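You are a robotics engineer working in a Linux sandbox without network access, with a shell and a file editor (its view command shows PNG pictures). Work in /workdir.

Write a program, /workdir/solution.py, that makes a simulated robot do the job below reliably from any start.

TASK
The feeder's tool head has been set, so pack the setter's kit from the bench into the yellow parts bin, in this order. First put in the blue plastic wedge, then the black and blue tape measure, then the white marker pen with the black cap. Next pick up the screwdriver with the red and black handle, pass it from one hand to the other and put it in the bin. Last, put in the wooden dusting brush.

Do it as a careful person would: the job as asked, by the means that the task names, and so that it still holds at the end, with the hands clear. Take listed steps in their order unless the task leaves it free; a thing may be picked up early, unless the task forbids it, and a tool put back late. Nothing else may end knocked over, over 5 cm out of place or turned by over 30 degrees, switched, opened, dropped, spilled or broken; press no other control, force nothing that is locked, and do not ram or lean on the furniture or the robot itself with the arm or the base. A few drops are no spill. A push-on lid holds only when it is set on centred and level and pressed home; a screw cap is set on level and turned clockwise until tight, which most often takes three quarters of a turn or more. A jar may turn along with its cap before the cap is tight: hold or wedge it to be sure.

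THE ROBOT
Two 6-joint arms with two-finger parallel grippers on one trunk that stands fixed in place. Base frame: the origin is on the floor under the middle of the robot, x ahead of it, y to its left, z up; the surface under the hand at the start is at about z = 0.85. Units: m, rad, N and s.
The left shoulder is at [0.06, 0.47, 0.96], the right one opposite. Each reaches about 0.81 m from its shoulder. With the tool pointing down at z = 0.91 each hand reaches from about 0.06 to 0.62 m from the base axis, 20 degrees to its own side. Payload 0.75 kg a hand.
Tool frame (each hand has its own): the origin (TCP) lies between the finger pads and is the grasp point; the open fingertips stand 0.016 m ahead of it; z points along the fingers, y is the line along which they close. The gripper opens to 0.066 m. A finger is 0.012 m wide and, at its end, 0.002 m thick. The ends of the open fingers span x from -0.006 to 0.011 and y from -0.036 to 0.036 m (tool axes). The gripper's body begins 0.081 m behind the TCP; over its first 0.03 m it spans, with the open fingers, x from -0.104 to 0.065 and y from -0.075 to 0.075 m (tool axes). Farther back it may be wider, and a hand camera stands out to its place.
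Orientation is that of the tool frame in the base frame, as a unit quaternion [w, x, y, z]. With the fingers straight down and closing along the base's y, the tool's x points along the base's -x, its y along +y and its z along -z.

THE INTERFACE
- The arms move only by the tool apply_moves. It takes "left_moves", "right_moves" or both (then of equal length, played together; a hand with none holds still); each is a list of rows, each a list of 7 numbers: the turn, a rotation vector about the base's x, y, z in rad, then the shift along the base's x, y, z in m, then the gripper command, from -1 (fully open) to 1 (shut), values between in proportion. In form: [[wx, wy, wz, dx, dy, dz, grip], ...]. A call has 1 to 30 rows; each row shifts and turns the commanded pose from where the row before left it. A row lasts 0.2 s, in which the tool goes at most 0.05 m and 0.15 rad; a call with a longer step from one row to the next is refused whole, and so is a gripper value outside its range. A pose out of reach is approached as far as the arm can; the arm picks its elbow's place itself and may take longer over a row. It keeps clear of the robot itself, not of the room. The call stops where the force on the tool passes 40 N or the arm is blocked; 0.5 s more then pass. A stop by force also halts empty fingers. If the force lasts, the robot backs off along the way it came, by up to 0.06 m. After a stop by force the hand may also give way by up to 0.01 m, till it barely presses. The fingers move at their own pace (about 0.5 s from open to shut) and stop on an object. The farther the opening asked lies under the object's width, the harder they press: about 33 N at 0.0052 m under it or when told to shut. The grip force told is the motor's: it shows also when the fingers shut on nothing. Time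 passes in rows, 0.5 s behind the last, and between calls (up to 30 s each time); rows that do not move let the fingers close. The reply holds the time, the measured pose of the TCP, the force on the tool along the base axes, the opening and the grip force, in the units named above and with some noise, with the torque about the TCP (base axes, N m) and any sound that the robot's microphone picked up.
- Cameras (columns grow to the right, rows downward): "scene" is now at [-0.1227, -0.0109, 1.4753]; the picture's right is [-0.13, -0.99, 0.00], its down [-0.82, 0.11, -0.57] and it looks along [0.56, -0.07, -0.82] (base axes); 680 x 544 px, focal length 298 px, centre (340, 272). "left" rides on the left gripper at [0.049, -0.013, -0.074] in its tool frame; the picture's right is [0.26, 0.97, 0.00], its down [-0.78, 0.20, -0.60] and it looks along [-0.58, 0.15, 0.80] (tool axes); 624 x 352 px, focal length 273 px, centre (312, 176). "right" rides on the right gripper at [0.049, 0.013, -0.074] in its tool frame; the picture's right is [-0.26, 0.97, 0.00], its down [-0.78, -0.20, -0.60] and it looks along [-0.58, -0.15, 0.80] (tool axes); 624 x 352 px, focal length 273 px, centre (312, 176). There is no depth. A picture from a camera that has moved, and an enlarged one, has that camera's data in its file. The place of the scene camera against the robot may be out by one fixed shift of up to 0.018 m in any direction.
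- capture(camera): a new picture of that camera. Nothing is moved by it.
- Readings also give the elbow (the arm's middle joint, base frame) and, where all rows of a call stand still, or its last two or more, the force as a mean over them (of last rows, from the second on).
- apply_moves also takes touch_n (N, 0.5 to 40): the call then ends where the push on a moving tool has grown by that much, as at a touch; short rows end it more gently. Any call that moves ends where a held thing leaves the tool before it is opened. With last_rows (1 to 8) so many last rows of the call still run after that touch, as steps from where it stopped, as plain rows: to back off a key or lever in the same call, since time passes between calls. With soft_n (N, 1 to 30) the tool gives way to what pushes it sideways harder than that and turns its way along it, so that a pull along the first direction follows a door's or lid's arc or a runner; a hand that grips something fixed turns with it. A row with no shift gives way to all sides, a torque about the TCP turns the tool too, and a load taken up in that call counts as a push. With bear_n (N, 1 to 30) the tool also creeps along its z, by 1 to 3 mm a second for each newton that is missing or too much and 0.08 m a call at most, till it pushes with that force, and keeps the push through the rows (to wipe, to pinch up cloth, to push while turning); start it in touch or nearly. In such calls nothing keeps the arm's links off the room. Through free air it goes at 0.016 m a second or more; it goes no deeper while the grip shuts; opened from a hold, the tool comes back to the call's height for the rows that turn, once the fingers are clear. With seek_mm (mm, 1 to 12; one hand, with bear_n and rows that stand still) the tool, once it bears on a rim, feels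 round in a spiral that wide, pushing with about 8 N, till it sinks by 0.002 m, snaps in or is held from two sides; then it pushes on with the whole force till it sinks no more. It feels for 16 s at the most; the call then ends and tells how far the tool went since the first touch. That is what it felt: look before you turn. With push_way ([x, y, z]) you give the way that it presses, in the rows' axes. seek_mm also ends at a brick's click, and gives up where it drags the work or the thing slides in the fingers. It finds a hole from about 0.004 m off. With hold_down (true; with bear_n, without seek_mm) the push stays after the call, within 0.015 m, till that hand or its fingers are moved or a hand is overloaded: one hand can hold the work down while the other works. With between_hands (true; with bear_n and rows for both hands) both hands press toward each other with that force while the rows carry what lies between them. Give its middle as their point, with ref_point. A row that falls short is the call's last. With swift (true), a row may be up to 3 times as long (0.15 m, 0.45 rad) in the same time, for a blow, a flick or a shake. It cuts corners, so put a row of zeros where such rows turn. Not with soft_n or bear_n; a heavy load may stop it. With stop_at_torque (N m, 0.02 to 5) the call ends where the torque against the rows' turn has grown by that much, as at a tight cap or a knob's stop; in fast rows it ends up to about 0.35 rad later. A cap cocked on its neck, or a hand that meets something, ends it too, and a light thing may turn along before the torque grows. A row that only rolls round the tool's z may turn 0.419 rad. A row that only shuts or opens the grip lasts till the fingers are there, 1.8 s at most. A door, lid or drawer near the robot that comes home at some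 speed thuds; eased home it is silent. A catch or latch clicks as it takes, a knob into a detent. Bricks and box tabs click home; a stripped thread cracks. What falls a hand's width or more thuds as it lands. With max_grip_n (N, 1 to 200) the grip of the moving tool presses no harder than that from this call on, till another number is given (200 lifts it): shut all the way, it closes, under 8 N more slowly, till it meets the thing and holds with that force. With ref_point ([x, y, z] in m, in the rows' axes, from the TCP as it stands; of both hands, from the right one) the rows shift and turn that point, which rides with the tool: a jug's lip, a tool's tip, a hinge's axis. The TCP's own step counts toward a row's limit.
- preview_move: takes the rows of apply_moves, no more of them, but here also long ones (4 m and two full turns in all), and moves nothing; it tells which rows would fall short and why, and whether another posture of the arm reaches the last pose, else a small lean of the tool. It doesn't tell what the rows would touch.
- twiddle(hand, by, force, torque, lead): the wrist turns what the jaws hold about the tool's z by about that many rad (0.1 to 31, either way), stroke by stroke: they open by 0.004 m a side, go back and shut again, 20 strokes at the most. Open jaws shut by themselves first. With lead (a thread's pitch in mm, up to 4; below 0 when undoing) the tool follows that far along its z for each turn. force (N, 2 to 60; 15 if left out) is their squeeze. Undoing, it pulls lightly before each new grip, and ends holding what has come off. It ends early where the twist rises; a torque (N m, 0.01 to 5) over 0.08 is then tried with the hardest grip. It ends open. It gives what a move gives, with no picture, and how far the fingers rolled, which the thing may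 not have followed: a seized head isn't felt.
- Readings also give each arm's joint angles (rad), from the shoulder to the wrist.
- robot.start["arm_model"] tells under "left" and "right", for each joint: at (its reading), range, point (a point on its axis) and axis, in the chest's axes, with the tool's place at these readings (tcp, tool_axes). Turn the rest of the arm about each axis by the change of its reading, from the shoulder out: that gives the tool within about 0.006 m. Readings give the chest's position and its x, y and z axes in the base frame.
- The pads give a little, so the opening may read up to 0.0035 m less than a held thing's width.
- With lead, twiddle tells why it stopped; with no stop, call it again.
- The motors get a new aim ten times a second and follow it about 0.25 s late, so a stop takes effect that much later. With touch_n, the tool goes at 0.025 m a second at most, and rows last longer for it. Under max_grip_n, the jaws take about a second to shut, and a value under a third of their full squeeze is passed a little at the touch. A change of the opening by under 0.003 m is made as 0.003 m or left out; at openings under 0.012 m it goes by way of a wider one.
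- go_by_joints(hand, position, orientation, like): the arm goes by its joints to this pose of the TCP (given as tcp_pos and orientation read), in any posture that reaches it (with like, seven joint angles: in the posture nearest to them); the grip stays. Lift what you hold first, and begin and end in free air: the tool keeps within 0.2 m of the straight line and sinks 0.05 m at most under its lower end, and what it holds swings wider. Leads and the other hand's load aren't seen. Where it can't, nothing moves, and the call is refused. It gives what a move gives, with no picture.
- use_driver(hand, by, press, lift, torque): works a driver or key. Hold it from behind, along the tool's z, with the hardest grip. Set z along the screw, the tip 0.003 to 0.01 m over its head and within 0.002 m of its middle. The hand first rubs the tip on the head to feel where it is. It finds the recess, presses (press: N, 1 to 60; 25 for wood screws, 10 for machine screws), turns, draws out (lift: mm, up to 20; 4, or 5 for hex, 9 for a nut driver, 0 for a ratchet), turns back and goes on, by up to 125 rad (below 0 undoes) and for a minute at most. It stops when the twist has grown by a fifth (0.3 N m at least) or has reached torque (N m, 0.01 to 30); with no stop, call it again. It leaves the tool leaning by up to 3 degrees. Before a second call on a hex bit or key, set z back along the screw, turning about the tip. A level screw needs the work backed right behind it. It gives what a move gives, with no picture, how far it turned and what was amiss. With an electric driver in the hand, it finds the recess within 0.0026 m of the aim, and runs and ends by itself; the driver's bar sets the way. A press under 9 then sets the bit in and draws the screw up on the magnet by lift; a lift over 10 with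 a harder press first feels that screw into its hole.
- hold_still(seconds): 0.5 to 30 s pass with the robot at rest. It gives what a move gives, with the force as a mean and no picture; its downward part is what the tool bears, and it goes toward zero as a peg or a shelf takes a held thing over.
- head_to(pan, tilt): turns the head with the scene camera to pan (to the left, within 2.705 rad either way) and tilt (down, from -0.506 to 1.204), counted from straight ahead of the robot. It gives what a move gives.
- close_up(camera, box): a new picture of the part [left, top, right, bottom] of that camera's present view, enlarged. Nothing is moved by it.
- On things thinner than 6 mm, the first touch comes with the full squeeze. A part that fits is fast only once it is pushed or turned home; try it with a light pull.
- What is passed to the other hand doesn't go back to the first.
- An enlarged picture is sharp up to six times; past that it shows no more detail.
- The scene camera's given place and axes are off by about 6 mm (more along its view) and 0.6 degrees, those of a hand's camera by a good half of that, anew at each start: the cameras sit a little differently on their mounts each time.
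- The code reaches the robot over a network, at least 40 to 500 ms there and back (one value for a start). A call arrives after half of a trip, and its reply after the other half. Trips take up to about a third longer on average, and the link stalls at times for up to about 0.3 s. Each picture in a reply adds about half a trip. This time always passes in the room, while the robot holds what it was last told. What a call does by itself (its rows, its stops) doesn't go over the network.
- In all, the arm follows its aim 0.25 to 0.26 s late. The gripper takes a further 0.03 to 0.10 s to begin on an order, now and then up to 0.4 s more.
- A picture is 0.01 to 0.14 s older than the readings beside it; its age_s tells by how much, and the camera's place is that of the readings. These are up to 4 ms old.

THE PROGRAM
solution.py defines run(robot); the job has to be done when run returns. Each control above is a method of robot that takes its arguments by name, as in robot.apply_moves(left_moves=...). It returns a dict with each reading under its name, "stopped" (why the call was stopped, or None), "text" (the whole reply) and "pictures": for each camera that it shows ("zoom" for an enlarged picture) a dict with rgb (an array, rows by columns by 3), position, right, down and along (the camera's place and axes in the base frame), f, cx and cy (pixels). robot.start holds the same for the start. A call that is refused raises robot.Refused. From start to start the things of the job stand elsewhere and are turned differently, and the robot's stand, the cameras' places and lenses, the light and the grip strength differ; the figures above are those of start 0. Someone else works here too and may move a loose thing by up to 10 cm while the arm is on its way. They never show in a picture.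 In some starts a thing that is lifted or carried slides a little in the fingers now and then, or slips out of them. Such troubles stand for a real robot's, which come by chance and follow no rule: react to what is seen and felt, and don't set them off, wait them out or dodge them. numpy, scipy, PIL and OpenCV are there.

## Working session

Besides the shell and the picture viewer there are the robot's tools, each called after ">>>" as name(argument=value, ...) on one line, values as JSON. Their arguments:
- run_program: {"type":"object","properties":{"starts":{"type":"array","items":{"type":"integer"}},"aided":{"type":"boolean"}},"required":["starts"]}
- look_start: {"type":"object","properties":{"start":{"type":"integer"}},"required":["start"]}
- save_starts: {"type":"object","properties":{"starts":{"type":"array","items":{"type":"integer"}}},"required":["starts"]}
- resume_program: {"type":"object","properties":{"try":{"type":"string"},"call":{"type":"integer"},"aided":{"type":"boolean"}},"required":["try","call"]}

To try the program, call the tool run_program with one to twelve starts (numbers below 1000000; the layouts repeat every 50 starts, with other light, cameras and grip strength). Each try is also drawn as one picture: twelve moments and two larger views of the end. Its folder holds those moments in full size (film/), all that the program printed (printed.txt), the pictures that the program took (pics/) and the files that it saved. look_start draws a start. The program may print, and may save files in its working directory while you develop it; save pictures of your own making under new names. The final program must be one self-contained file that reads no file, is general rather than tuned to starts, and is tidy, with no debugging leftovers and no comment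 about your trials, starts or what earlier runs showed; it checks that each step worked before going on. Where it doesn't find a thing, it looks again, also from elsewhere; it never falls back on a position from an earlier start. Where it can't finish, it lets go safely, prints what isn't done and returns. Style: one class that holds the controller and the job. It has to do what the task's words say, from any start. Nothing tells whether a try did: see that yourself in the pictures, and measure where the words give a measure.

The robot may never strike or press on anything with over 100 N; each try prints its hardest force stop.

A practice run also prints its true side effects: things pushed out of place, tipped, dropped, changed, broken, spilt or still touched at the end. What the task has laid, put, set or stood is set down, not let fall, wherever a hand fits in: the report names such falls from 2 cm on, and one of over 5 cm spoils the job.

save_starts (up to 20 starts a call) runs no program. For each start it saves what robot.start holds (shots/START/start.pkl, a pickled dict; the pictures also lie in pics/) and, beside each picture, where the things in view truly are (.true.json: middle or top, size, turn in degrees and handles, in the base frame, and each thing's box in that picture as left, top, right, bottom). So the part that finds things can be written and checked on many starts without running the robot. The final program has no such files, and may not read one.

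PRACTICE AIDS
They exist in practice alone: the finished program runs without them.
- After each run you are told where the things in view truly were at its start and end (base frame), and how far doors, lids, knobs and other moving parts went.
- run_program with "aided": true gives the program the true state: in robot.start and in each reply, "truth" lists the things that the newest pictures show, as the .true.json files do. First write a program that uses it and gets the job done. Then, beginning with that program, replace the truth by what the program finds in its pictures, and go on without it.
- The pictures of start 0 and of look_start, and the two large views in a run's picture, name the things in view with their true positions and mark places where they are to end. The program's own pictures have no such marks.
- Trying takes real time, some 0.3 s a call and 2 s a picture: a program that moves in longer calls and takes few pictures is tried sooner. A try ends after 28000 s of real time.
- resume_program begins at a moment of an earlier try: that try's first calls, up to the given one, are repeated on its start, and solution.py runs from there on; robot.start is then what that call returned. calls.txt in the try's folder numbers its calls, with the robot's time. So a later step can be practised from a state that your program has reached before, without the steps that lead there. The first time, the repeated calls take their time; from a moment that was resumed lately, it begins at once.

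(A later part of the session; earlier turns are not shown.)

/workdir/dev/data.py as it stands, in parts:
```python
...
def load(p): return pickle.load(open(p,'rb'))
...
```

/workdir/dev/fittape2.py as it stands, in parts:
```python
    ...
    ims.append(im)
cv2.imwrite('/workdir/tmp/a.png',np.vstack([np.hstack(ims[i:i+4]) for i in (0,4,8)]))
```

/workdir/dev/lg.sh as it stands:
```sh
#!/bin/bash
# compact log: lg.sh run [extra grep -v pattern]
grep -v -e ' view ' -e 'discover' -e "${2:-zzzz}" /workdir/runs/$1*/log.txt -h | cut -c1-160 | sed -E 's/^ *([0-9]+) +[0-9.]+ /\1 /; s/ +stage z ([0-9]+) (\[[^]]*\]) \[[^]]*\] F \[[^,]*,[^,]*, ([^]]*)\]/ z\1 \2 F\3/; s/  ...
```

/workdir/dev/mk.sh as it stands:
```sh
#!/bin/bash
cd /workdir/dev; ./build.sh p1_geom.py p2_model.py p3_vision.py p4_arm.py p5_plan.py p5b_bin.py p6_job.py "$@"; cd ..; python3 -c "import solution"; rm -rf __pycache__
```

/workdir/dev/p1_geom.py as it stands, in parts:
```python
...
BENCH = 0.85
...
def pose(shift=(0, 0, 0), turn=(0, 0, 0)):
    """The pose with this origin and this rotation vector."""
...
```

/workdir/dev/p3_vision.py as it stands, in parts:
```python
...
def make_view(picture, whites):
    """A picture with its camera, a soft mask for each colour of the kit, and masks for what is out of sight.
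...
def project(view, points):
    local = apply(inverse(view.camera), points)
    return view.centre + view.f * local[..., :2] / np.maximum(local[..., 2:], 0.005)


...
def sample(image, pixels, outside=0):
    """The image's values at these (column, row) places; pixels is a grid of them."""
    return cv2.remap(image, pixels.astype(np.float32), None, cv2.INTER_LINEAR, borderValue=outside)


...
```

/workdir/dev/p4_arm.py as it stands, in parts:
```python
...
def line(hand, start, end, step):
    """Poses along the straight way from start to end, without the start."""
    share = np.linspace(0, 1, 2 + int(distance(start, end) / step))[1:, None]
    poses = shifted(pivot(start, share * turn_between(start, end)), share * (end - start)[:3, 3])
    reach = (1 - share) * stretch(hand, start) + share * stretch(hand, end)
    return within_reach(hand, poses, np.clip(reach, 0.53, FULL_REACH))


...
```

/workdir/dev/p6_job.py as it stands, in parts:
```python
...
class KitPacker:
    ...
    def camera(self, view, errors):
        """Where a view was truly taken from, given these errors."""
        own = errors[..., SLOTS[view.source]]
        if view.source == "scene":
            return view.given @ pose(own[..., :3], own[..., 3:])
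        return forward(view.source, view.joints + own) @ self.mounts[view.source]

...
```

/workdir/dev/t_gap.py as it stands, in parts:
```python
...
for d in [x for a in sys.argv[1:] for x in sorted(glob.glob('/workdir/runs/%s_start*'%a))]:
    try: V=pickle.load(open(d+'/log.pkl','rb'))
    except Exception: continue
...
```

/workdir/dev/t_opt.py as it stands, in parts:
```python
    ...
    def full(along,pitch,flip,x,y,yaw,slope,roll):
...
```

>>> run_program(starts=[150,151,152,153,154,155,156,157])

```text
start 150: the program ran to its end; ended at 506 s after 326 calls; force stops 0; side effects: none; picture: runs/037_start150/film.png
truly, at the start (base frame, m): pile wedge middle [0.396, 0.224, 0.861], turned 5.0 degrees; parts bin middle [0.402, -0.069, 0.912], turned 25.0 degrees; tape measure middle [0.366, -0.259, 0.883], turned -43.0 degrees; marker pen middle [0.26, 0.243, 0.859], turned -126.0 degrees; cross screwdriver middle [0.367, -0.378, 0.865], turned 179.0 degrees; dusting brush middle [0.535, 0.206, 0.873], turned -85.0 degrees
truly, at the end (base frame, m): pile wedge middle [0.38, -0.048, 0.865], turned 107.0 degrees; parts bin middle [0.402, -0.068, 0.912], turned 26.0 degrees; tape measure middle [0.465, -0.13, 0.887], turned -170.0 degrees; marker pen middle [0.421, -0.069, 0.863], turned 88.0 degrees; cross screwdriver middle [0.38, -0.078, 0.873], turned -72.0 degrees; dusting brush middle [0.413, -0.089, 0.895], turned -99.0 degrees; pile ticket middle [0.53, -0.5, 0.85], its own corners [[0.495, -0.435, 0.85], [0.489, -0.562, 0.85], [0.565, -0.566, 0.85], [0.571, -0.439, 0.851]], 100% lying open; pile ticket middle [0.53, -0.35, 0.85], its own corners [[0.49, -0.288, 0.85], [0.494, -0.415, 0.85], [0.57, -0.412, 0.851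], [0.566, -0.285, 0.85]], 100% lying open; wiping cloth middle [0.567, 0.498, 0.851], its own corners [[0.461, 0.618, 0.851], [0.464, 0.381, 0.851], [0.665, 0.381, 0.851], [0.662, 0.618, 0.851]], 100% lying open

start 151: the program ran to its end; ended at 502 s after 329 calls; force stops 0; side effects: none; picture: runs/037_start151/film.png
truly, at the start (base frame, m): pile wedge middle [0.502, 0.203, 0.861], turned 148.0 degrees; parts bin middle [0.372, -0.045, 0.912], turned -114.0 degrees; tape measure middle [0.462, -0.229, 0.883], turned 69.0 degrees; marker pen middle [0.382, 0.424, 0.859], turned -127.0 degrees; cross screwdriver middle [0.383, -0.373, 0.865], turned 23.0 degrees; dusting brush middle [0.51, 0.315, 0.873], turned 161.0 degrees; pile ticket middle [0.53, -0.4, 0.85], its own corners [[0.495, -0.335, 0.85], [0.489, -0.461, 0.85], [0.565, -0.465, 0.85], [0.571, -0.339, 0.851]], 100% lying open; ticket pad middle [0.55, -0.57, 0.855], turned -86.0 degrees; pile ticket middle [0.53, -0.25, 0.85], its own corners [[0.49, -0.188, 0.85], [0.494, -0.315, 0.85], [0.57, -0.312, 0.851], [0.566, -0.185, 0.85]], 100% lying open
truly, at the end (base frame, m): pile wedge middle [0.389, 0.0, 0.865], turned 152.0 degrees; parts bin middle [0.423, -0.009, 0.912], turned -114.0 degrees; tape measure middle [0.491, -0.067, 0.887], turned 70.0 degrees; marker pen middle [0.472, -0.029, 0.863], turned 69.0 degrees; cross screwdriver middle [0.435, 0.018, 0.877], turned -7.0 degrees; dusting brush middle [0.434, -0.027, 0.894], turned -159.0 degrees; pile ticket middle [0.53, -0.4, 0.85], its own corners [[0.495, -0.335, 0.85], [0.489, -0.461, 0.85], [0.565, -0.465, 0.85], [0.571, -0.339, 0.851]], 100% lying open; ticket pad middle [0.55, -0.57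, 0.855], turned -86.0 degrees

start 152: the program ran to its end; ended at 525 s after 352 calls; force stops 0; side effects: none; picture: runs/037_start152/film.png
truly, at the start (base frame, m): pile wedge middle [0.582, 0.199, 0.861], turned -137.0 degrees; parts bin middle [0.48, 0.05, 0.912], turned -90.0 degrees; tape measure middle [0.464, -0.08, 0.883], turned 121.0 degrees; marker pen middle [0.395, 0.377, 0.859], turned 142.0 degrees; cross screwdriver middle [0.474, -0.181, 0.865], turned -175.0 degrees; dusting brush middle [0.579, 0.408, 0.873], turned 7.0 degrees
truly, at the end (base frame, m): pile wedge middle [0.446, 0.056, 0.865], turned -41.0 degrees; parts bin middle [0.48, 0.05, 0.912], turned -90.0 degrees; tape measure middle [0.426, 0.052, 0.9], turned 93.0 degrees; marker pen middle [0.508, 0.043, 0.863], turned 138.0 degrees; cross screwdriver middle [0.49, 0.084, 0.865], turned 166.0 degrees; dusting brush middle [0.481, 0.054, 0.898], turned -59.0 degrees

start 153: the program ran to its end; ended at 515 s after 328 calls; force stops 4, the hardest at 40 N; side effects: none; picture: runs/037_start153/film.png
truly, at the start (base frame, m): pile wedge middle [0.461, 0.193, 0.861], turned 12.0 degrees; parts bin middle [0.562, -0.006, 0.912], turned -107.0 degrees; tape measure middle [0.349, -0.178, 0.883], turned 138.0 degrees; marker pen middle [0.471, 0.29, 0.859], turned -28.0 degrees; cross screwdriver middle [0.5, -0.435, 0.865], turned 83.0 degrees; dusting brush middle [0.633, 0.207, 0.873], turned 79.0 degrees
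truly, at the end (base frame, m): pile wedge middle [0.558, -0.005, 0.865], turned -141.0 degrees; parts bin middle [0.564, -0.008, 0.912], turned -107.0 degrees; tape measure middle [0.595, -0.047, 0.878], turned 93.0 degrees; marker pen middle [0.485, 0.01, 0.875], turned -84.0 degrees; cross screwdriver middle [0.575, 0.043, 0.869], turned -19.0 degrees; dusting brush middle [0.529, 0.018, 0.898], turned 177.0 degrees

start 154: the program ran to its end; ended at 463 s after 312 calls; force stops 0; side effects: none; picture: runs/037_start154/film.png
truly, at the start (base frame, m): pile wedge middle [0.409, 0.164, 0.861], turned -13.0 degrees; parts bin middle [0.422, -0.002, 0.912], turned 88.0 degrees; tape measure middle [0.371, -0.146, 0.883], turned -40.0 degrees; marker pen middle [0.394, 0.271, 0.859], turned -15.0 degrees; cross screwdriver middle [0.37, -0.398, 0.865], turned 36.0 degrees; dusting brush middle [0.561, 0.181, 0.873], turned -178.0 degrees; pile ticket middle [0.53, -0.3, 0.85], its own corners [[0.49, -0.238, 0.85], [0.494, -0.365, 0.85], [0.57, -0.362, 0.851], [0.566, -0.235, 0.85]], 100% lying open
truly, at the end (base frame, m): pile wedge middle [0.396, 0.006, 0.865], turned 179.0 degrees; parts bin middle [0.424, -0.001, 0.912], turned 88.0 degrees; tape measure middle [0.519, 0.02, 0.887], turned -93.0 degrees; marker pen middle [0.479, 0.006, 0.865], turned -58.0 degrees; cross screwdriver middle [0.428, -0.027, 0.874], turned -27.0 degrees; dusting brush middle [0.462, -0.012, 0.893], turned 139.0 degrees; pile ticket middle [0.53, -0.45, 0.85], its own corners [[0.495, -0.385, 0.85], [0.489, -0.512, 0.85], [0.565, -0.516, 0.85], [0.571, -0.389, 0.851]], 100% lying open; pile ticket middle [0.53, -0.3, 0.85], its own corners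 [[0.49, -0.238, 0.85], [0.494, -0.365, 0.85], [0.57, -0.362, 0.851], [0.566, -0.235, 0.85]], 100% lying open; ticket pad middle [0.55, -0.62, 0.855], turned -86.0 degrees; wiping cloth middle [0.567, 0.548, 0.851], its own corners [[0.461, 0.668, 0.851], [0.464, 0.431, 0.851], [0.665, 0.431, 0.851], [0.662, 0.668, 0.851]], 100% lying open

start 155: the program ran to its end; ended at 549 s after 366 calls; force stops 0; side effects: none; picture: runs/037_start155/film.png
truly, at the start (base frame, m): pile wedge middle [0.559, 0.401, 0.861], turned 109.0 degrees; parts bin middle [0.525, 0.027, 0.912], turned 68.0 degrees; tape measure middle [0.303, -0.287, 0.883], turned -43.0 degrees; marker pen middle [0.446, 0.284, 0.859], turned -124.0 degrees; cross screwdriver middle [0.457, -0.138, 0.865], turned 179.0 degrees; dusting brush middle [0.592, 0.223, 0.873], turned 133.0 degrees; pile ticket middle [0.58, -0.4, 0.85], its own corners [[0.545, -0.335, 0.85], [0.539, -0.461, 0.85], [0.615, -0.465, 0.85], [0.621, -0.339, 0.851]], 100% lying open; ticket pad middle [0.6, -0.57, 0.855], turned -86.0 degrees
truly, at the end (base frame, m): pile wedge middle [0.507, 0.048, 0.865], turned 156.0 degrees; parts bin middle [0.527, 0.026, 0.912], turned 68.0 degrees; tape measure middle [0.567, -0.015, 0.873], turned 47.0 degrees; marker pen middle [0.536, 0.085, 0.863], turned -25.0 degrees; cross screwdriver middle [0.539, 0.044, 0.877], turned -21.0 degrees; dusting brush middle [0.492, 0.025, 0.896], turned 5.0 degrees
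truly, parts that move: right separator foot knob turns from 0 (shut) to 180 (open) degrees: 0 at the start, 0 to 0 on the way, 0 at the end

start 156: the program ran to its end; ended at 585 s after 377 calls; force stops 0; side effects: none; picture: runs/037_start156/film.png
truly, at the start (base frame, m): pile wedge middle [0.384, 0.344, 0.861], turned -172.0 degrees; parts bin middle [0.462, 0.009, 0.912], turned -177.0 degrees; tape measure middle [0.412, -0.29, 0.883], turned -142.0 degrees; marker pen middle [0.335, 0.197, 0.859], turned -76.0 degrees; cross screwdriver middle [0.41, -0.376, 0.865], turned -176.0 degrees; dusting brush middle [0.567, 0.23, 0.873], turned -69.0 degrees
truly, at the end (base frame, m): pile wedge middle [0.441, 0.038, 0.865], turned 86.0 degrees; parts bin middle [0.462, 0.009, 0.912], turned -177.0 degrees; tape measure middle [0.491, -0.055, 0.887], turned 93.0 degrees; marker pen middle [0.471, -0.008, 0.865], turned 42.0 degrees; cross screwdriver middle [0.452, 0.007, 0.881], turned -85.0 degrees; dusting brush middle [0.486, 0.048, 0.89], turned -96.0 degrees

start 157: the program ran to its end; ended at 659 s after 344 calls; force stops 0; side effects: none; picture: runs/037_start157/film.png
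truly, at the start (base frame, m): pile wedge middle [0.429, 0.382, 0.861], turned -155.0 degrees; parts bin middle [0.472, 0.067, 0.912], turned -94.0 degrees; tape measure middle [0.361, -0.273, 0.883], turned -4.0 degrees; marker pen middle [0.381, 0.276, 0.859], turned 17.0 degrees; cross screwdriver middle [0.483, -0.424, 0.865], turned 69.0 degrees; dusting brush middle [0.586, 0.23, 0.873], turned 88.0 degrees
truly, at the end (base frame, m): pile wedge middle [0.439, 0.084, 0.865], turned 175.0 degrees; parts bin middle [0.472, 0.067, 0.912], turned -94.0 degrees; tape measure middle [0.538, 0.032, 0.887], turned 132.0 degrees; marker pen middle [0.499, 0.055, 0.864], turned 43.0 degrees; cross screwdriver middle [0.474, 0.095, 0.876], turned 14.0 degrees; dusting brush middle [0.487, 0.072, 0.892], turned -144.0 degrees
```

View /workdir/runs/037_start153/film.png

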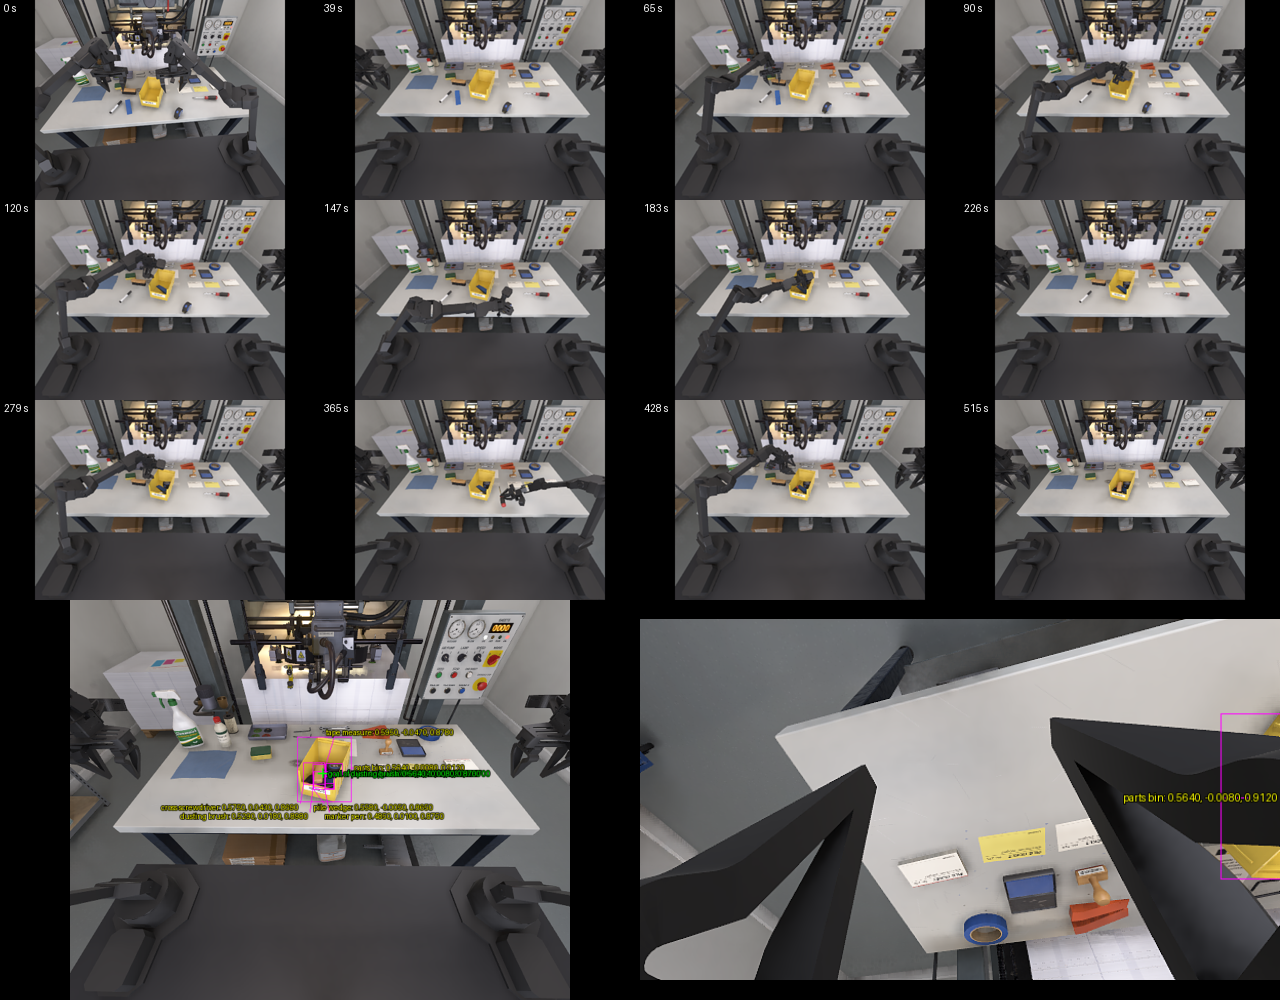

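```bash
cd /workdir; cp solution.py tmp/sol_037.py; for d in runs/037_*; do echo $d; cat $d/printed.txt; done; ls runs/037_start153; grep -n -i "stop" runs/037_start153/calls.txt | head; head -5 runs/037_start153/calls.txt
```

```text
runs/037_start150
runs/037_start151
runs/037_start152
runs/037_start153
runs/037_start154
runs/037_start155
runs/037_start156
runs/037_start157
calls.txt
film
film.png
pics
printed.txt
solution.py
1 0.8 s go_by_joints
2 3.4 s apply_moves
3 4.2 s go_by_joints
4 7.4 s apply_moves
5 8.6 s head_to
```

```bash
cd /workdir/dev; ./mk.sh debug.py; tail -3 ../solution.py | cut -c1-120
```

```text
    d.log('errors',dg(d.errors[:12]),mm(d.errors[12:15]),'mount',d.mount_match,'cpu',time.process_time()-t0)
    open('log.txt','w').write('\n'.join(d.lines)+'\n'); pickle.dump(d.views,open('log.pkl','wb')); pickle.dump(d.robot.c
    print('packed',len(d.packed),*['%s %d'%(k.lower(),sum(k in l for l in d.lines)) for k in ('PICK','LOST','SETDOWN','s
```

>>> run_program(starts=[158,159,160,161,162,163,164,165,166,167,168,169], aided=true)

```text
start 158: the program ran to its end; ended at 506 s after 343 calls; force stops 0; side effects: none; picture: runs/038_start158/film.png
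truly, at the start (base frame, m): pile wedge middle [0.455, 0.242, 0.861], turned -91.0 degrees; parts bin middle [0.412, -0.069, 0.912], turned 9.0 degrees; tape measure middle [0.386, -0.429, 0.883], turned -53.0 degrees; marker pen middle [0.352, 0.302, 0.859], turned -95.0 degrees; cross screwdriver middle [0.495, -0.363, 0.865], turned 97.0 degrees; dusting brush middle [0.576, 0.178, 0.873], turned 109.0 degrees; wiping cloth middle [0.617, 0.498, 0.851], its own corners [[0.511, 0.618, 0.851], [0.514, 0.381, 0.851], [0.715, 0.381, 0.851], [0.712, 0.618, 0.851]], 100% lying open
truly, at the end (base frame, m): pile wedge middle [0.377, -0.046, 0.865], turned 101.0 degrees; parts bin middle [0.411, -0.069, 0.912], turned 9.0 degrees; tape measure middle [0.448, -0.144, 0.887], turned 17.0 degrees; marker pen middle [0.347, -0.061, 0.864], turned 99.0 degrees; cross screwdriver middle [0.378, -0.074, 0.877], turned -87.0 degrees; dusting brush middle [0.43, -0.041, 0.877], turned 91.0 degrees
packed 5 pick 6 lost 0 setdown 1 stop: 0 cpu 68

start 159: the program ran to its end; ended at 726 s after 473 calls; force stops 0; side effects: none; picture: runs/038_start159/film.png
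truly, at the start (base frame, m): pile wedge middle [0.512, 0.211, 0.861], turned -99.0 degrees; parts bin middle [0.512, -0.066, 0.912], turned 102.0 degrees; tape measure middle [0.411, -0.39, 0.883], turned -4.0 degrees; marker pen middle [0.378, 0.325, 0.859], turned 78.0 degrees; cross screwdriver middle [0.513, -0.309, 0.865], turned -93.0 degrees; dusting brush middle [0.553, 0.345, 0.873], turned -32.0 degrees
truly, at the end (base frame, m): parts bin middle [0.513, -0.067, 0.912], turned 103.0 degrees; tape measure middle [0.571, -0.081, 0.873], turned 105.0 degrees; cross screwdriver middle [0.49, -0.052, 0.874], turned 41.0 degrees; dusting brush middle [0.514, -0.06, 0.899], turned 55.0 degrees
truly, parts that move: spray bottle trigger turns from 0 (shut) to 20 (open) degrees: -0 at the start, -0 to -0 on the way, -0 at the end
packed 5 pick 11 lost 0 setdown 3 stop: 0 cpu 98

start 160: the program ran to its end; ended at 467 s after 312 calls; force stops 0; side effects: none; picture: runs/038_start160/film.png
truly, at the start (base frame, m): pile wedge middle [0.529, 0.116, 0.861], turned 173.0 degrees; parts bin middle [0.311, -0.026, 0.912], turned -153.0 degrees; tape measure middle [0.241, -0.385, 0.883], turned 104.0 degrees; marker pen middle [0.336, 0.287, 0.859], turned -156.0 degrees; cross screwdriver middle [0.452, -0.363, 0.865], turned 92.0 degrees; dusting brush middle [0.54, 0.294, 0.873], turned 79.0 degrees; wiping cloth middle [0.567, 0.498, 0.851], its own corners [[0.461, 0.618, 0.851], [0.464, 0.381, 0.851], [0.665, 0.381, 0.851], [0.662, 0.618, 0.851]], 100% lying open
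truly, at the end (base frame, m): pile wedge middle [0.288, 0.001, 0.865], turned 118.0 degrees; parts bin middle [0.311, -0.027, 0.912], turned -153.0 degrees; tape measure middle [0.329, -0.118, 0.887], turned 30.0 degrees; marker pen middle [0.333, -0.047, 0.867], turned -117.0 degrees; cross screwdriver middle [0.339, -0.021, 0.875], turned -44.0 degrees; dusting brush middle [0.318, -0.043, 0.895], turned -7.0 degrees; pile ticket middle [0.53, -0.5, 0.85], its own corners [[0.495, -0.435, 0.85], [0.489, -0.562, 0.85], [0.565, -0.566, 0.85], [0.571, -0.439, 0.851]], 100% lying open; pile ticket middle [0.53, -0.35, 0.85], its own corners [[0.49, -0.288, 0.85], [0.494, -0.415, 0.85], [0.57, -0.412, 0.851], [0.566, -0.285, 0.85]], 100% lying open; wiping cloth middle [0.567, 0.498, 0.851], its own corners [[0.461, 0.618, 0.851], [0.464, 0.381, 0.851], [0.665, 0.381, 0.851], [0.662, 0.618, 0.851]], 100% lying open
packed 5 pick 5 lost 0 setdown 0 stop: 0 cpu 66

start 161: the program ran to its end; ended at 252 s after 103 calls; force stops 0; side effects: wedge on the floor; wedge was dropped, not set down; pile wedge was let fall 85 cm into its place; picture: runs/038_start161/film.png
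truly, at the start (base frame, m): pile wedge middle [0.528, 0.279, 0.861], turned 160.0 degrees; parts bin middle [0.428, -0.086, 0.912], turned -7.0 degrees; tape measure middle [0.415, -0.302, 0.883], turned -89.0 degrees; marker pen middle [0.428, 0.16, 0.859], turned -135.0 degrees; cross screwdriver middle [0.583, -0.318, 0.865], turned 100.0 degrees; dusting brush middle [0.676, 0.278, 0.873], turned -59.0 degrees
truly, at the end (base frame, m): pile wedge middle [0.373, -0.046, 0.003], turned 115.0 degrees; parts bin middle [0.428, -0.086, 0.912], turned -7.0 degrees; tape measure middle [0.415, -0.302, 0.883], turned -89.0 degrees; marker pen middle [0.428, 0.16, 0.859], turned -135.0 degrees; cross screwdriver middle [0.583, -0.318, 0.865], turned 100.0 degrees; dusting brush middle [0.676, 0.278, 0.873], turned -59.0 degrees
truly, parts that move: spray bottle trigger turns from 0 (shut) to 20 (open) degrees: -0 at the start, -0 to -0 on the way, -0 at the end
Stopped: the blue wedge is nowhere to be seen within reach. Not packed: blue wedge, tape measure, marker pen, screwdriver, dusting brush
packed 0 pick 3 lost 0 setdown 1 stop: 0 cpu 49

start 162: the program ran to its end; ended at 467 s after 326 calls; force stops 0; side effects: none; picture: runs/038_start162/film.png
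truly, at the start (base frame, m): pile wedge middle [0.417, 0.222, 0.861], turned -178.0 degrees; parts bin middle [0.416, 0.077, 0.912], turned 88.0 degrees; tape measure middle [0.4, -0.117, 0.883], turned -177.0 degrees; marker pen middle [0.356, 0.458, 0.859], turned 49.0 degrees; cross screwdriver middle [0.43, -0.239, 0.865], turned -143.0 degrees; dusting brush middle [0.577, 0.399, 0.873], turned 77.0 degrees; pile ticket middle [0.58, -0.4, 0.85], its own corners [[0.545, -0.335, 0.85], [0.539, -0.461, 0.85], [0.615, -0.465, 0.85], [0.621, -0.339, 0.851]], 100% lying open; ticket pad middle [0.6, -0.57, 0.855], turned -86.0 degrees
truly, at the end (base frame, m): pile wedge middle [0.45, 0.058, 0.865], turned 177.0 degrees; parts bin middle [0.416, 0.072, 0.912], turned 88.0 degrees; tape measure middle [0.348, 0.097, 0.887], turned -89.0 degrees; marker pen middle [0.49, 0.064, 0.868], turned 61.0 degrees; cross screwdriver middle [0.418, 0.05, 0.882], turned -163.0 degrees; dusting brush middle [0.435, 0.095, 0.892], turned -158.0 degrees
packed 5 pick 7 lost 0 setdown 0 stop: 0 cpu 70

start 163: the program ran to its end; ended at 611 s after 409 calls; force stops 0; side effects: none; picture: runs/038_start163/film.png
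truly, at the start (base frame, m): pile wedge middle [0.368, 0.326, 0.861], turned 141.0 degrees; parts bin middle [0.502, -0.08, 0.912], turned -23.0 degrees; tape measure middle [0.268, -0.301, 0.883], turned -79.0 degrees; marker pen middle [0.348, 0.186, 0.859], turned 1.0 degrees; cross screwdriver middle [0.405, -0.338, 0.865], turned -125.0 degrees; dusting brush middle [0.551, 0.183, 0.873], turned -83.0 degrees
truly, at the end (base frame, m): pile wedge middle [0.508, -0.068, 0.865], turned 16.0 degrees; parts bin middle [0.502, -0.079, 0.912], turned -23.0 degrees; tape measure middle [0.444, -0.143, 0.887], turned -25.0 degrees; marker pen middle [0.482, -0.132, 0.862], turned 155.0 degrees; cross screwdriver middle [0.509, -0.053, 0.885], turned -149.0 degrees; dusting brush middle [0.495, -0.094, 0.892], turned -45.0 degrees; pile ticket middle [0.53, -0.5, 0.85], its own corners [[0.495, -0.435, 0.85], [0.489, -0.562, 0.85], [0.565, -0.566, 0.85], [0.571, -0.439, 0.851]], 100% lying open; pile ticket middle [0.53, -0.35, 0.85], its own corners [[0.49, -0.288, 0.85], [0.494, -0.415, 0.85], [0.57, -0.412, 0.851], [0.566, -0.285, 0.85]], 100% lying open
truly, parts that move: left separator foot knob turns from 0 (shut) to 180 (open) degrees: 0 at the start, 0 to 0 on the way, 0 at the end
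packed 5 pick 8 lost 0 setdown 3 stop: 0 cpu 91

start 164: the program ran to its end; ended at 787 s after 422 calls; force stops 0; side effects: marker pen was let fall 3 cm into its place; cross screwdriver was let fall 5 cm into its place; picture: runs/038_start164/film.png
truly, at the start (base frame, m): pile wedge middle [0.4, 0.379, 0.861], turned 167.0 degrees; parts bin middle [0.465, -0.076, 0.912], turned -27.0 degrees; tape measure middle [0.301, -0.321, 0.883], turned 149.0 degrees; marker pen middle [0.416, 0.175, 0.859], turned -8.0 degrees; cross screwdriver middle [0.418, -0.441, 0.865], turned -114.0 degrees; dusting brush middle [0.525, 0.207, 0.873], turned -91.0 degrees; pile ticket middle [0.53, -0.3, 0.85], its own corners [[0.49, -0.238, 0.85], [0.494, -0.365, 0.85], [0.57, -0.362, 0.851], [0.566, -0.235, 0.85]], 100% lying open
truly, at the end (base frame, m): pile wedge middle [0.476, -0.043, 0.865], turned -118.0 degrees; parts bin middle [0.466, -0.076, 0.912], turned -28.0 degrees; tape measure middle [0.406, -0.131, 0.887], turned -25.0 degrees; marker pen middle [0.5, -0.057, 0.862], turned -116.0 degrees; cross screwdriver middle [0.515, -0.093, 0.862], turned -119.0 degrees; dusting brush middle [0.473, -0.042, 0.891], turned 63.0 degrees; pile ticket middle [0.53, -0.45, 0.85], its own corners [[0.495, -0.385, 0.85], [0.489, -0.512, 0.85], [0.565, -0.516, 0.85], [0.571, -0.389, 0.851]], 100% lying open
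packed 5 pick 9 lost 0 setdown 3 stop: 0 cpu 95

start 165: the program ran to its end; ended at 606 s after 303 calls; force stops 0; side effects: none; picture: runs/038_start165/film.png
truly, at the start (base frame, m): pile wedge middle [0.457, 0.324, 0.861], turned -77.0 degrees; parts bin middle [0.461, 0.035, 0.912], turned 14.0 degrees; tape measure middle [0.274, -0.376, 0.883], turned -68.0 degrees; marker pen middle [0.265, 0.287, 0.859], turned -86.0 degrees; cross screwdriver middle [0.419, -0.265, 0.865], turned 63.0 degrees; dusting brush middle [0.535, 0.301, 0.873], turned -97.0 degrees
truly, at the end (base frame, m): pile wedge middle [0.455, 0.063, 0.865], turned -119.0 degrees; parts bin middle [0.461, 0.035, 0.912], turned 15.0 degrees; tape measure middle [0.496, -0.029, 0.887], turned -158.0 degrees; marker pen middle [0.475, 0.019, 0.863], turned 55.0 degrees; cross screwdriver middle [0.468, 0.036, 0.884], turned -108.0 degrees; dusting brush middle [0.425, 0.065, 0.893], turned -78.0 degrees; pile ticket middle [0.53, -0.45, 0.85], its own corners [[0.495, -0.385, 0.85], [0.489, -0.512, 0.85], [0.565, -0.516, 0.85], [0.571, -0.389, 0.851]], 100% lying open; wiping cloth middle [0.567, 0.548, 0.851], its own corners [[0.461, 0.668, 0.851], [0.464, 0.431, 0.851], [0.665, 0.431, 0.851], [0.662, 0.668, 0.851]], 100% lying open
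packed 5 pick 5 lost 0 setdown 0 stop: 0 cpu 62

start 166: the program ran to its end; ended at 457 s after 343 calls; force stops 0; side effects: none; picture: runs/038_start166/film.png
truly, at the start (base frame, m): pile wedge middle [0.507, 0.225, 0.861], turned 79.0 degrees; parts bin middle [0.374, 0.059, 0.912], turned 179.0 degrees; tape measure middle [0.436, -0.19, 0.883], turned -83.0 degrees; marker pen middle [0.375, 0.341, 0.859], turned 149.0 degrees; cross screwdriver middle [0.381, -0.413, 0.865], turned -158.0 degrees; dusting brush middle [0.59, 0.215, 0.873], turned -72.0 degrees
truly, at the end (base frame, m): pile wedge middle [0.319, 0.178, 0.865], turned 82.0 degrees; parts bin middle [0.331, 0.147, 0.912], turned 180.0 degrees; tape measure middle [0.364, 0.097, 0.887], turned -100.0 degrees; marker pen middle [0.346, 0.134, 0.866], turned -129.0 degrees; cross screwdriver middle [0.311, 0.155, 0.876], turned -109.0 degrees; dusting brush middle [0.34, 0.155, 0.893], turned 51.0 degrees
truly, parts that move: spray bottle trigger turns from 0 (shut) to 20 (open) degrees: -0 at the start, -0 to -0 on the way, -0 at the end
packed 5 pick 7 lost 0 setdown 1 stop: 0 cpu 72

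start 167: the program ran to its end; ended at 601 s after 335 calls; force stops 0; side effects: none; picture: runs/038_start167/film.png
truly, at the start (base frame, m): pile wedge middle [0.446, 0.322, 0.861], turned -62.0 degrees; parts bin middle [0.533, -0.008, 0.912], turned 12.0 degrees; tape measure middle [0.482, -0.251, 0.883], turned 112.0 degrees; marker pen middle [0.336, 0.119, 0.859], turned 90.0 degrees; cross screwdriver middle [0.444, -0.439, 0.865], turned 133.0 degrees; dusting brush middle [0.615, 0.234, 0.873], turned 104.0 degrees
truly, at the end (base frame, m): pile wedge middle [0.526, 0.022, 0.865], turned -30.0 degrees; parts bin middle [0.532, -0.009, 0.912], turned 12.0 degrees; tape measure middle [0.557, -0.074, 0.887], turned -174.0 degrees; marker pen middle [0.476, -0.01, 0.863], turned 108.0 degrees; cross screwdriver middle [0.518, 0.014, 0.879], turned 143.0 degrees; dusting brush middle [0.519, 0.036, 0.909], turned 103.0 degrees
packed 5 pick 6 lost 0 setdown 0 stop: 0 cpu 72

start 168: the program ran to its end; ended at 555 s after 379 calls; force stops 0; side effects: none; picture: runs/038_start168/film.png
truly, at the start (base frame, m): pile wedge middle [0.447, 0.345, 0.861], turned -173.0 degrees; parts bin middle [0.51, -0.132, 0.912], turned -142.0 degrees; tape measure middle [0.301, -0.348, 0.883], turned -81.0 degrees; marker pen middle [0.401, 0.201, 0.859], turned -78.0 degrees; cross screwdriver middle [0.451, -0.428, 0.865], turned 97.0 degrees; dusting brush middle [0.554, 0.185, 0.873], turned 122.0 degrees; wiping cloth middle [0.617, 0.498, 0.851], its own corners [[0.511, 0.618, 0.851], [0.514, 0.381, 0.851], [0.715, 0.381, 0.851], [0.712, 0.618, 0.851]], 100% lying open
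truly, at the end (base frame, m): pile wedge middle [0.518, -0.153, 0.865], turned 124.0 degrees; parts bin middle [0.51, -0.129, 0.912], turned -143.0 degrees; tape measure middle [0.489, -0.061, 0.887], turned -169.0 degrees; marker pen middle [0.492, -0.092, 0.884], turned 3.0 degrees; cross screwdriver middle [0.501, -0.135, 0.884], turned -22.0 degrees; dusting brush middle [0.551, -0.178, 0.889], turned -120.0 degrees
packed 5 pick 7 lost 0 setdown 2 stop: 0 cpu 77

start 169: the program ran to its end; ended at 557 s after 359 calls; force stops 0; side effects: none; picture: runs/038_start169/film.png
truly, at the start (base frame, m): pile wedge middle [0.446, 0.286, 0.861], turned -10.0 degrees; parts bin middle [0.488, 0.084, 0.912], turned 100.0 degrees; tape measure middle [0.402, -0.282, 0.883], turned 47.0 degrees; marker pen middle [0.356, 0.401, 0.859], turned -84.0 degrees; cross screwdriver middle [0.493, -0.213, 0.865], turned -98.0 degrees; dusting brush middle [0.527, 0.386, 0.873], turned -171.0 degrees; pile ticket middle [0.58, -0.4, 0.85], its own corners [[0.545, -0.335, 0.85], [0.539, -0.461, 0.85], [0.615, -0.465, 0.85], [0.621, -0.339, 0.851]], 100% lying open; ticket pad middle [0.6, -0.57, 0.855], turned -86.0 degrees
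truly, at the end (base frame, m): pile wedge middle [0.444, 0.104, 0.865], turned -168.0 degrees; parts bin middle [0.488, 0.084, 0.912], turned 100.0 degrees; tape measure middle [0.584, 0.074, 0.887], turned 98.0 degrees; marker pen middle [0.536, 0.077, 0.863], turned -122.0 degrees; cross screwdriver middle [0.482, 0.115, 0.874], turned 23.0 degrees; dusting brush middle [0.494, 0.077, 0.885], turned -134.0 degrees
packed 5 pick 8 lost 0 setdown 1 stop: 0 cpu 76
```

```bash
cd /workdir; cat dev/ev.sh; grep -v "fuse\|view \|discover" runs/038_start161/log.txt | cut -c1-190 | head -90
```

```text
#!/bin/bash
# events only
/workdir/dev/lg.sh $1 'fuse.*chi[0-9] \|fuse.*chi[12][0-9] \|stage\|grip .* [1-9][0-9] ->\|ease [a-z]* \[ *-\?[0-3] \+-\?[0-3] \+-\?[0-3]\]\|errors\|hold [a-z]* q\(1\|0.[6-9]\).*moved \[ *-\?[0-2] \+-\?[0-2] \+-\?[0-2]\]\|grip [a-z]* 0 \|PLAN hold'"${2:+\\|$2}" | cut -c1-${3:-120}
  1   0.8 reset left lag 0 moved [ 0 -1 -2] 
  3   4.7 reset right lag 0 moved [ 0  1 -1] 
  6   8.8 SURVEY wedge brush screwdriver marker tape
  8   8.8 PLAN hold left screwdriver c30 fall 18 at -60
  8   8.8 PLAN hold left tape c48 fall 21 at 2
  8   8.8 PLAN hold right tape c28 fall 15 at 1
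  8   8.8 PICK wedge
  8   8.8 PLAN grasp left wedge c53 True at 50
 24  65.7 grip left 66 -> 66.0 0.0
 26  67.7       stage z 899 [-1  1 -1] [ 0.1 -0.1  0.1] F [2.5, 0.1, 5.9] lag -2 d 370
 27  68.5       stage z 885 [-2  0 -2] [ 0.1 -0.2 -0.1] F [1.2, -1.6, 5.5] lag -3 d 366
 28  69.4       stage z 880 [ 2 -1  1] [ 0.  -0.2  0.2] F [-10.4, 2.9, 1.8] lag -6 d 364
 29  70.2       stage z 875 [-1  0 -1] [ 0.2  0.1 -0. ] F [2.0, -0.8, 6.1] lag -1 d 363
 30  71.0       stage z 870 [-1  0 -1] [ 0.1  0.1 -0.1] F [1.5, -1.7, 5.9] lag -3 d 362
 30  71.0 ease left [-1  0 -1] [ 0.1  0.1 -0.1] F [1.5, -1.7, 5.9]
 32  73.8 grip left 0 -> 37.2 26.1
 34  75.0 hold wedge q [1.0] moved [0 0 0] [-0.1  0.2 -0.6] gap 37.2 ERR [-1  0  0] yaw 0 slope -0/0
 34  75.0 PLAN place left c53 fall 37 [19 20] [100.1 -21.7 -17.6] z 922 tilt 17.8
 34  75.0 PLAN hold left wedge c46 fall 33 at 43
 34  75.0 PLAN hold right wedge c28 fall 22 at 47
 35  75.0 PLAN SETDOWN left right [0.237 0.011 0.889] c 28
 37  83.7 hold wedge q [0.68, 0.68] moved [0 0 0] [0.3 4.5 0.4] gap 37.2 ERR [ 1 -1  3] yaw -1 slope 5/1
 38  84.8       stage z 924 [0 1 0] [ 0.1 -0.   0.1] F [1.3, -1.4, 5.5] lag 0 d 418
 39  85.6       stage z 910 [ 0  1 -1] [0.1 0.  0.2] F [0.3, -1.9, 4.8] lag -1 d 413
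 40  86.4       stage z 895 [-1  2 -1] [0.2 0.  0. ] F [0.9, -2.9, 5.6] lag -2 d 409
 41  87.2       stage z 890 [ 0 -1  1] [-0.1 -0.1 -0. ] F [-3.0, 11.4, 1.2] lag -7 d 408
 42  88.0       stage z 885 [-1  1 -2] [0.3 0.1 0.2] F [0.9, -1.6, 5.1] lag -2 d 406
 43  88.8       stage z 880 [ 0  0 -1] [ 0.1 -0.1  0.3] F [1.1, -1.3, 5.2] lag -3 d 405
 43  88.8 ease left [ 0  0 -1] [ 0.1 -0.1  0.3] F [1.1, -1.3, 5.2]
 43  88.8 RELEASE wedge lowest -4 middle 10 balance 11
 44  88.8    text: heard: thud, thud
 44  90.6 grip left 57 -> 57.2 0.0
 47  94.0 PICK wedge
 47  94.0 PLAN grasp right wedge c28 True at 40
 67 146.4 PICK wedge
 67 146.4 FIND wedge
 67 146.4 SURVEY wedge
103 252.4 errors [ 0.3  0.  -0.2 -0.   0.5 -0.   0.1 -0.4  0.4  1.1 -1.7 -0.8] [ 6 11  9] mount {'left': np.float64(0.965034965034965), 'right': np.float64(0.9694656488549618)} cpu 49.964971
```

View /workdir/runs/038_start161/film.png

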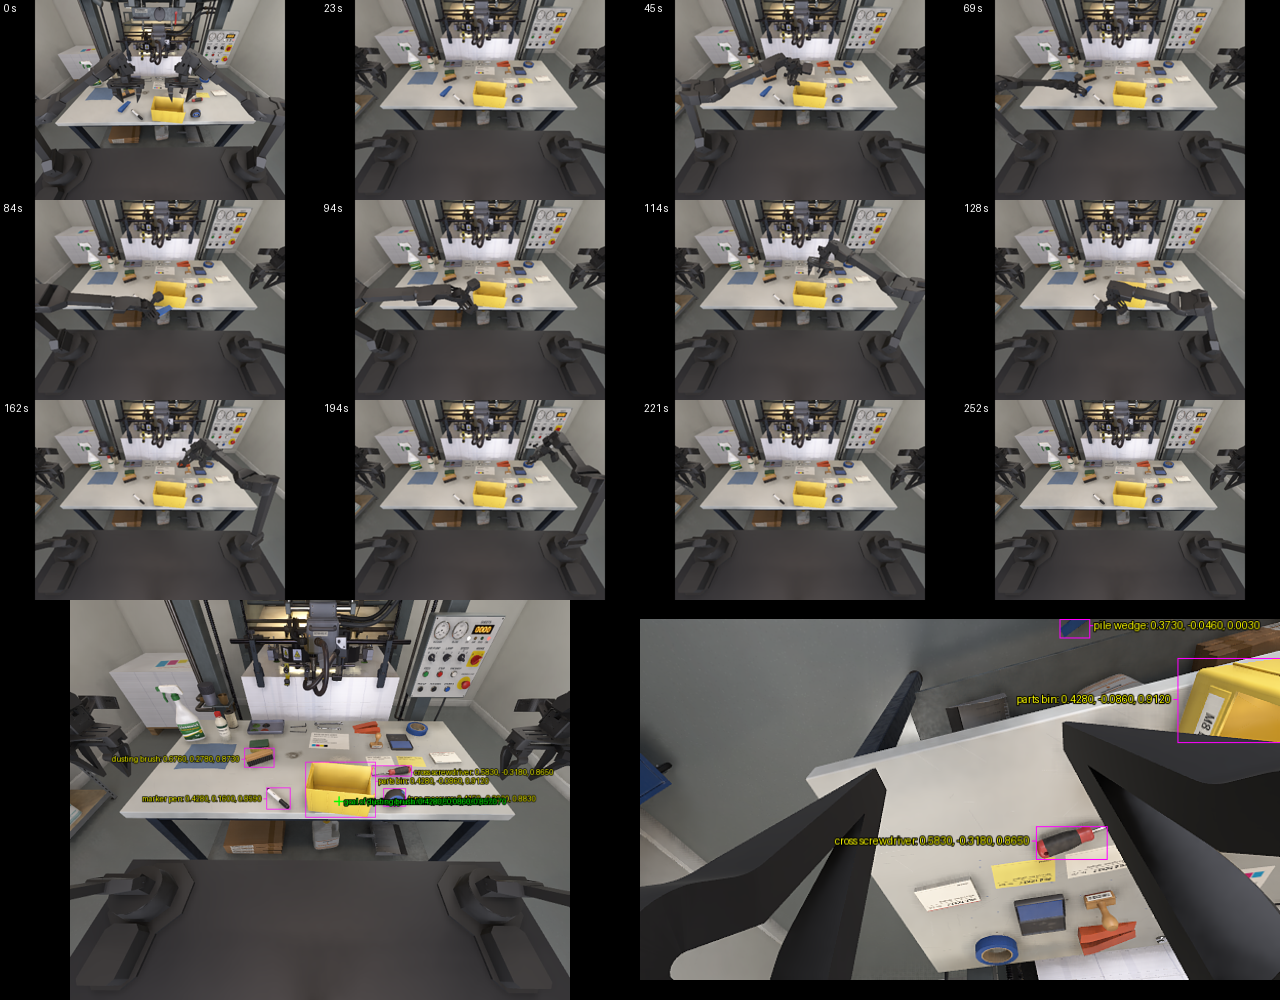

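```bash
cd /workdir; ls shots | tr '\n' ' '; cat > dev/t_edge.py <<'E'
import sys,pickle,glob,os
sys.path.insert(0,'/workdir/dev')
from p6_job import *
ims=[]
for d in sorted(glob.glob('/workdir/runs/038_*')+glob.glob('/workdir/runs/036_*')):
    V=pickle.load(open(d+'/log.pkl','rb')); r=V[0]; p=dict(r['pic']); p['rgb']=cv2.imdecode(p['rgb'],1)[...,::-1]
    v=make_view(p,[]); v.camera=v.camera@pose(V[-1]['errors'][12:15],V[-1]['errors'][15:18])
    xs,ys=np.arange(0.05,0.95,0.004),np.arange(-0.8,0.8,0.004)
    cells=np.dstack([*np.meshgrid(xs,ys),np.full((len(ys),len(xs)),BENCH)])
    top=sample(v.rgb,project(v,cells)); w=sample(v.colours['white'],project(v,cells))
    fr=(w[np.abs(ys)<0.5]>0.5).mean(0)
    print(d[-12:],'edge %.3f'%xs[np.argmax(fr>0.6)],np.round(fr[10:75:4],1))
    im=np.ascontiguousarray(top.transpose(1,0,2)[::-1,::-1,::-1]).astype(np.uint8)
    for x in (0.2,0.3,0.4,0.5,0.6): cv2.line(im,(0,int((0.95-x)/0.004)),(12,int((0.95-x)/0.004)),(0,0,255),1)
    cv2.putText(im,d[-3:],(360,215),0,0.5,(0,255,255),1); ims.append(im)
ims=ims[8:20]
cv2.imwrite('/workdir/tmp/a.png',np.vstack([np.hstack(ims[i:i+3]) for i in range(0,12,3)]))
E
python3 dev/t_edge.py
```

```text
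0 1 10 11 12 13 14 15 16 17 18 19 2 3 4 5 6 7 8 9 /036_start35 edge 0.234 [0.  0.  0.  0.  0.  0.2 0.1 0.1 0.1 0.7 1.  1.  0.9 1.  0.9 0.9 0.8]
/036_start36 edge 0.190 [0.  0.  0.  0.  0.  0.2 0.2 0.9 1.  1.  1.  0.9 0.9 0.9 0.9 0.9 0.9]
/036_start37 edge 0.282 [0.  0.  0.  0.  0.  0.1 0.2 0.1 0.1 0.1 0.1 0.1 1.  1.  1.  1.  1. ]
/036_start73 edge 0.282 [0.  0.  0.  0.  0.  0.1 0.1 0.1 0.  0.1 0.  0.  0.6 1.  1.  1.  1. ]
/036_start77 edge 0.238 [0.  0.  0.  0.  0.  0.2 0.2 0.2 0.2 0.2 1.  1.  1.  0.9 0.9 0.9 0.9]
/036_start81 edge 0.238 [0.  0.  0.  0.  0.  0.1 0.2 0.2 0.2 0.2 1.  1.  1.  1.  0.9 0.9 0.9]
/036_start82 edge 0.286 [0.  0.  0.  0.  0.  0.  0.1 0.1 0.  0.  0.  0.  0.3 1.  1.  1.  1. ]
/036_start84 edge 0.190 [0.  0.  0.  0.  0.  0.2 0.3 0.9 1.  1.  1.  1.  0.9 0.8 0.8 0.8 0.8]
038_start158 edge 0.234 [0.  0.  0.  0.  0.  0.2 0.2 0.2 0.2 0.7 1.  1.  1.  1.  1.  0.9 0.8]
038_start159 edge 0.242 [0.  0.  0.  0.  0.  0.  0.1 0.1 0.1 0.  1.  1.  1.  1.  1.  1.  1. ]
038_start160 edge 0.194 [0.  0.  0.  0.  0.  0.1 0.2 0.9 0.9 0.9 0.8 0.7 0.7 0.7 0.7 0.7 0.7]
038_start161 edge 0.334 [0.  0.  0.  0.  0.  0.  0.2 0.3 0.3 0.2 0.2 0.2 0.2 0.2 0.2 0.  1. ]
038_start162 edge 0.238 [0.  0.  0.  0.  0.  0.2 0.1 0.1 0.1 0.4 1.  1.  1.  0.9 0.8 0.8 0.8]
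038_start163 edge 0.194 [0.  0.  0.  0.  0.  0.  0.1 0.9 1.  1.  1.  1.  0.9 0.9 0.9 0.9 0.9]
038_start164 edge 0.194 [0.  0.  0.  0.  0.  0.1 0.1 0.9 1.  1.  1.  1.  1.  1.  1.  0.9 0.9]
038_start165 edge 0.194 [0.  0.  0.  0.  0.  0.  0.1 0.9 1.  1.  1.  0.9 0.9 0.9 0.9 1.  1. ]
038_start166 edge 0.238 [0.  0.  0.  0.  0.  0.1 0.2 0.1 0.1 0.2 1.  1.  1.  1.  0.8 0.7 0.7]
038_start167 edge 0.290 [0.  0.  0.  0.  0.  0.  0.1 0.1 0.1 0.1 0.  0.  0.  1.  1.  1.  0.9]
038_start168 edge 0.234 [0.  0.  0.  0.  0.  0.2 0.2 0.2 0.2 0.8 1.  1.  1.  0.9 0.9 0.9 0.9]
038_start169 edge 0.242 [0.  0.  0.  0.  0.  0.  0.1 0.1 0.1 0.  1.  1.  1.  1.  1.  1.  1. ]
```

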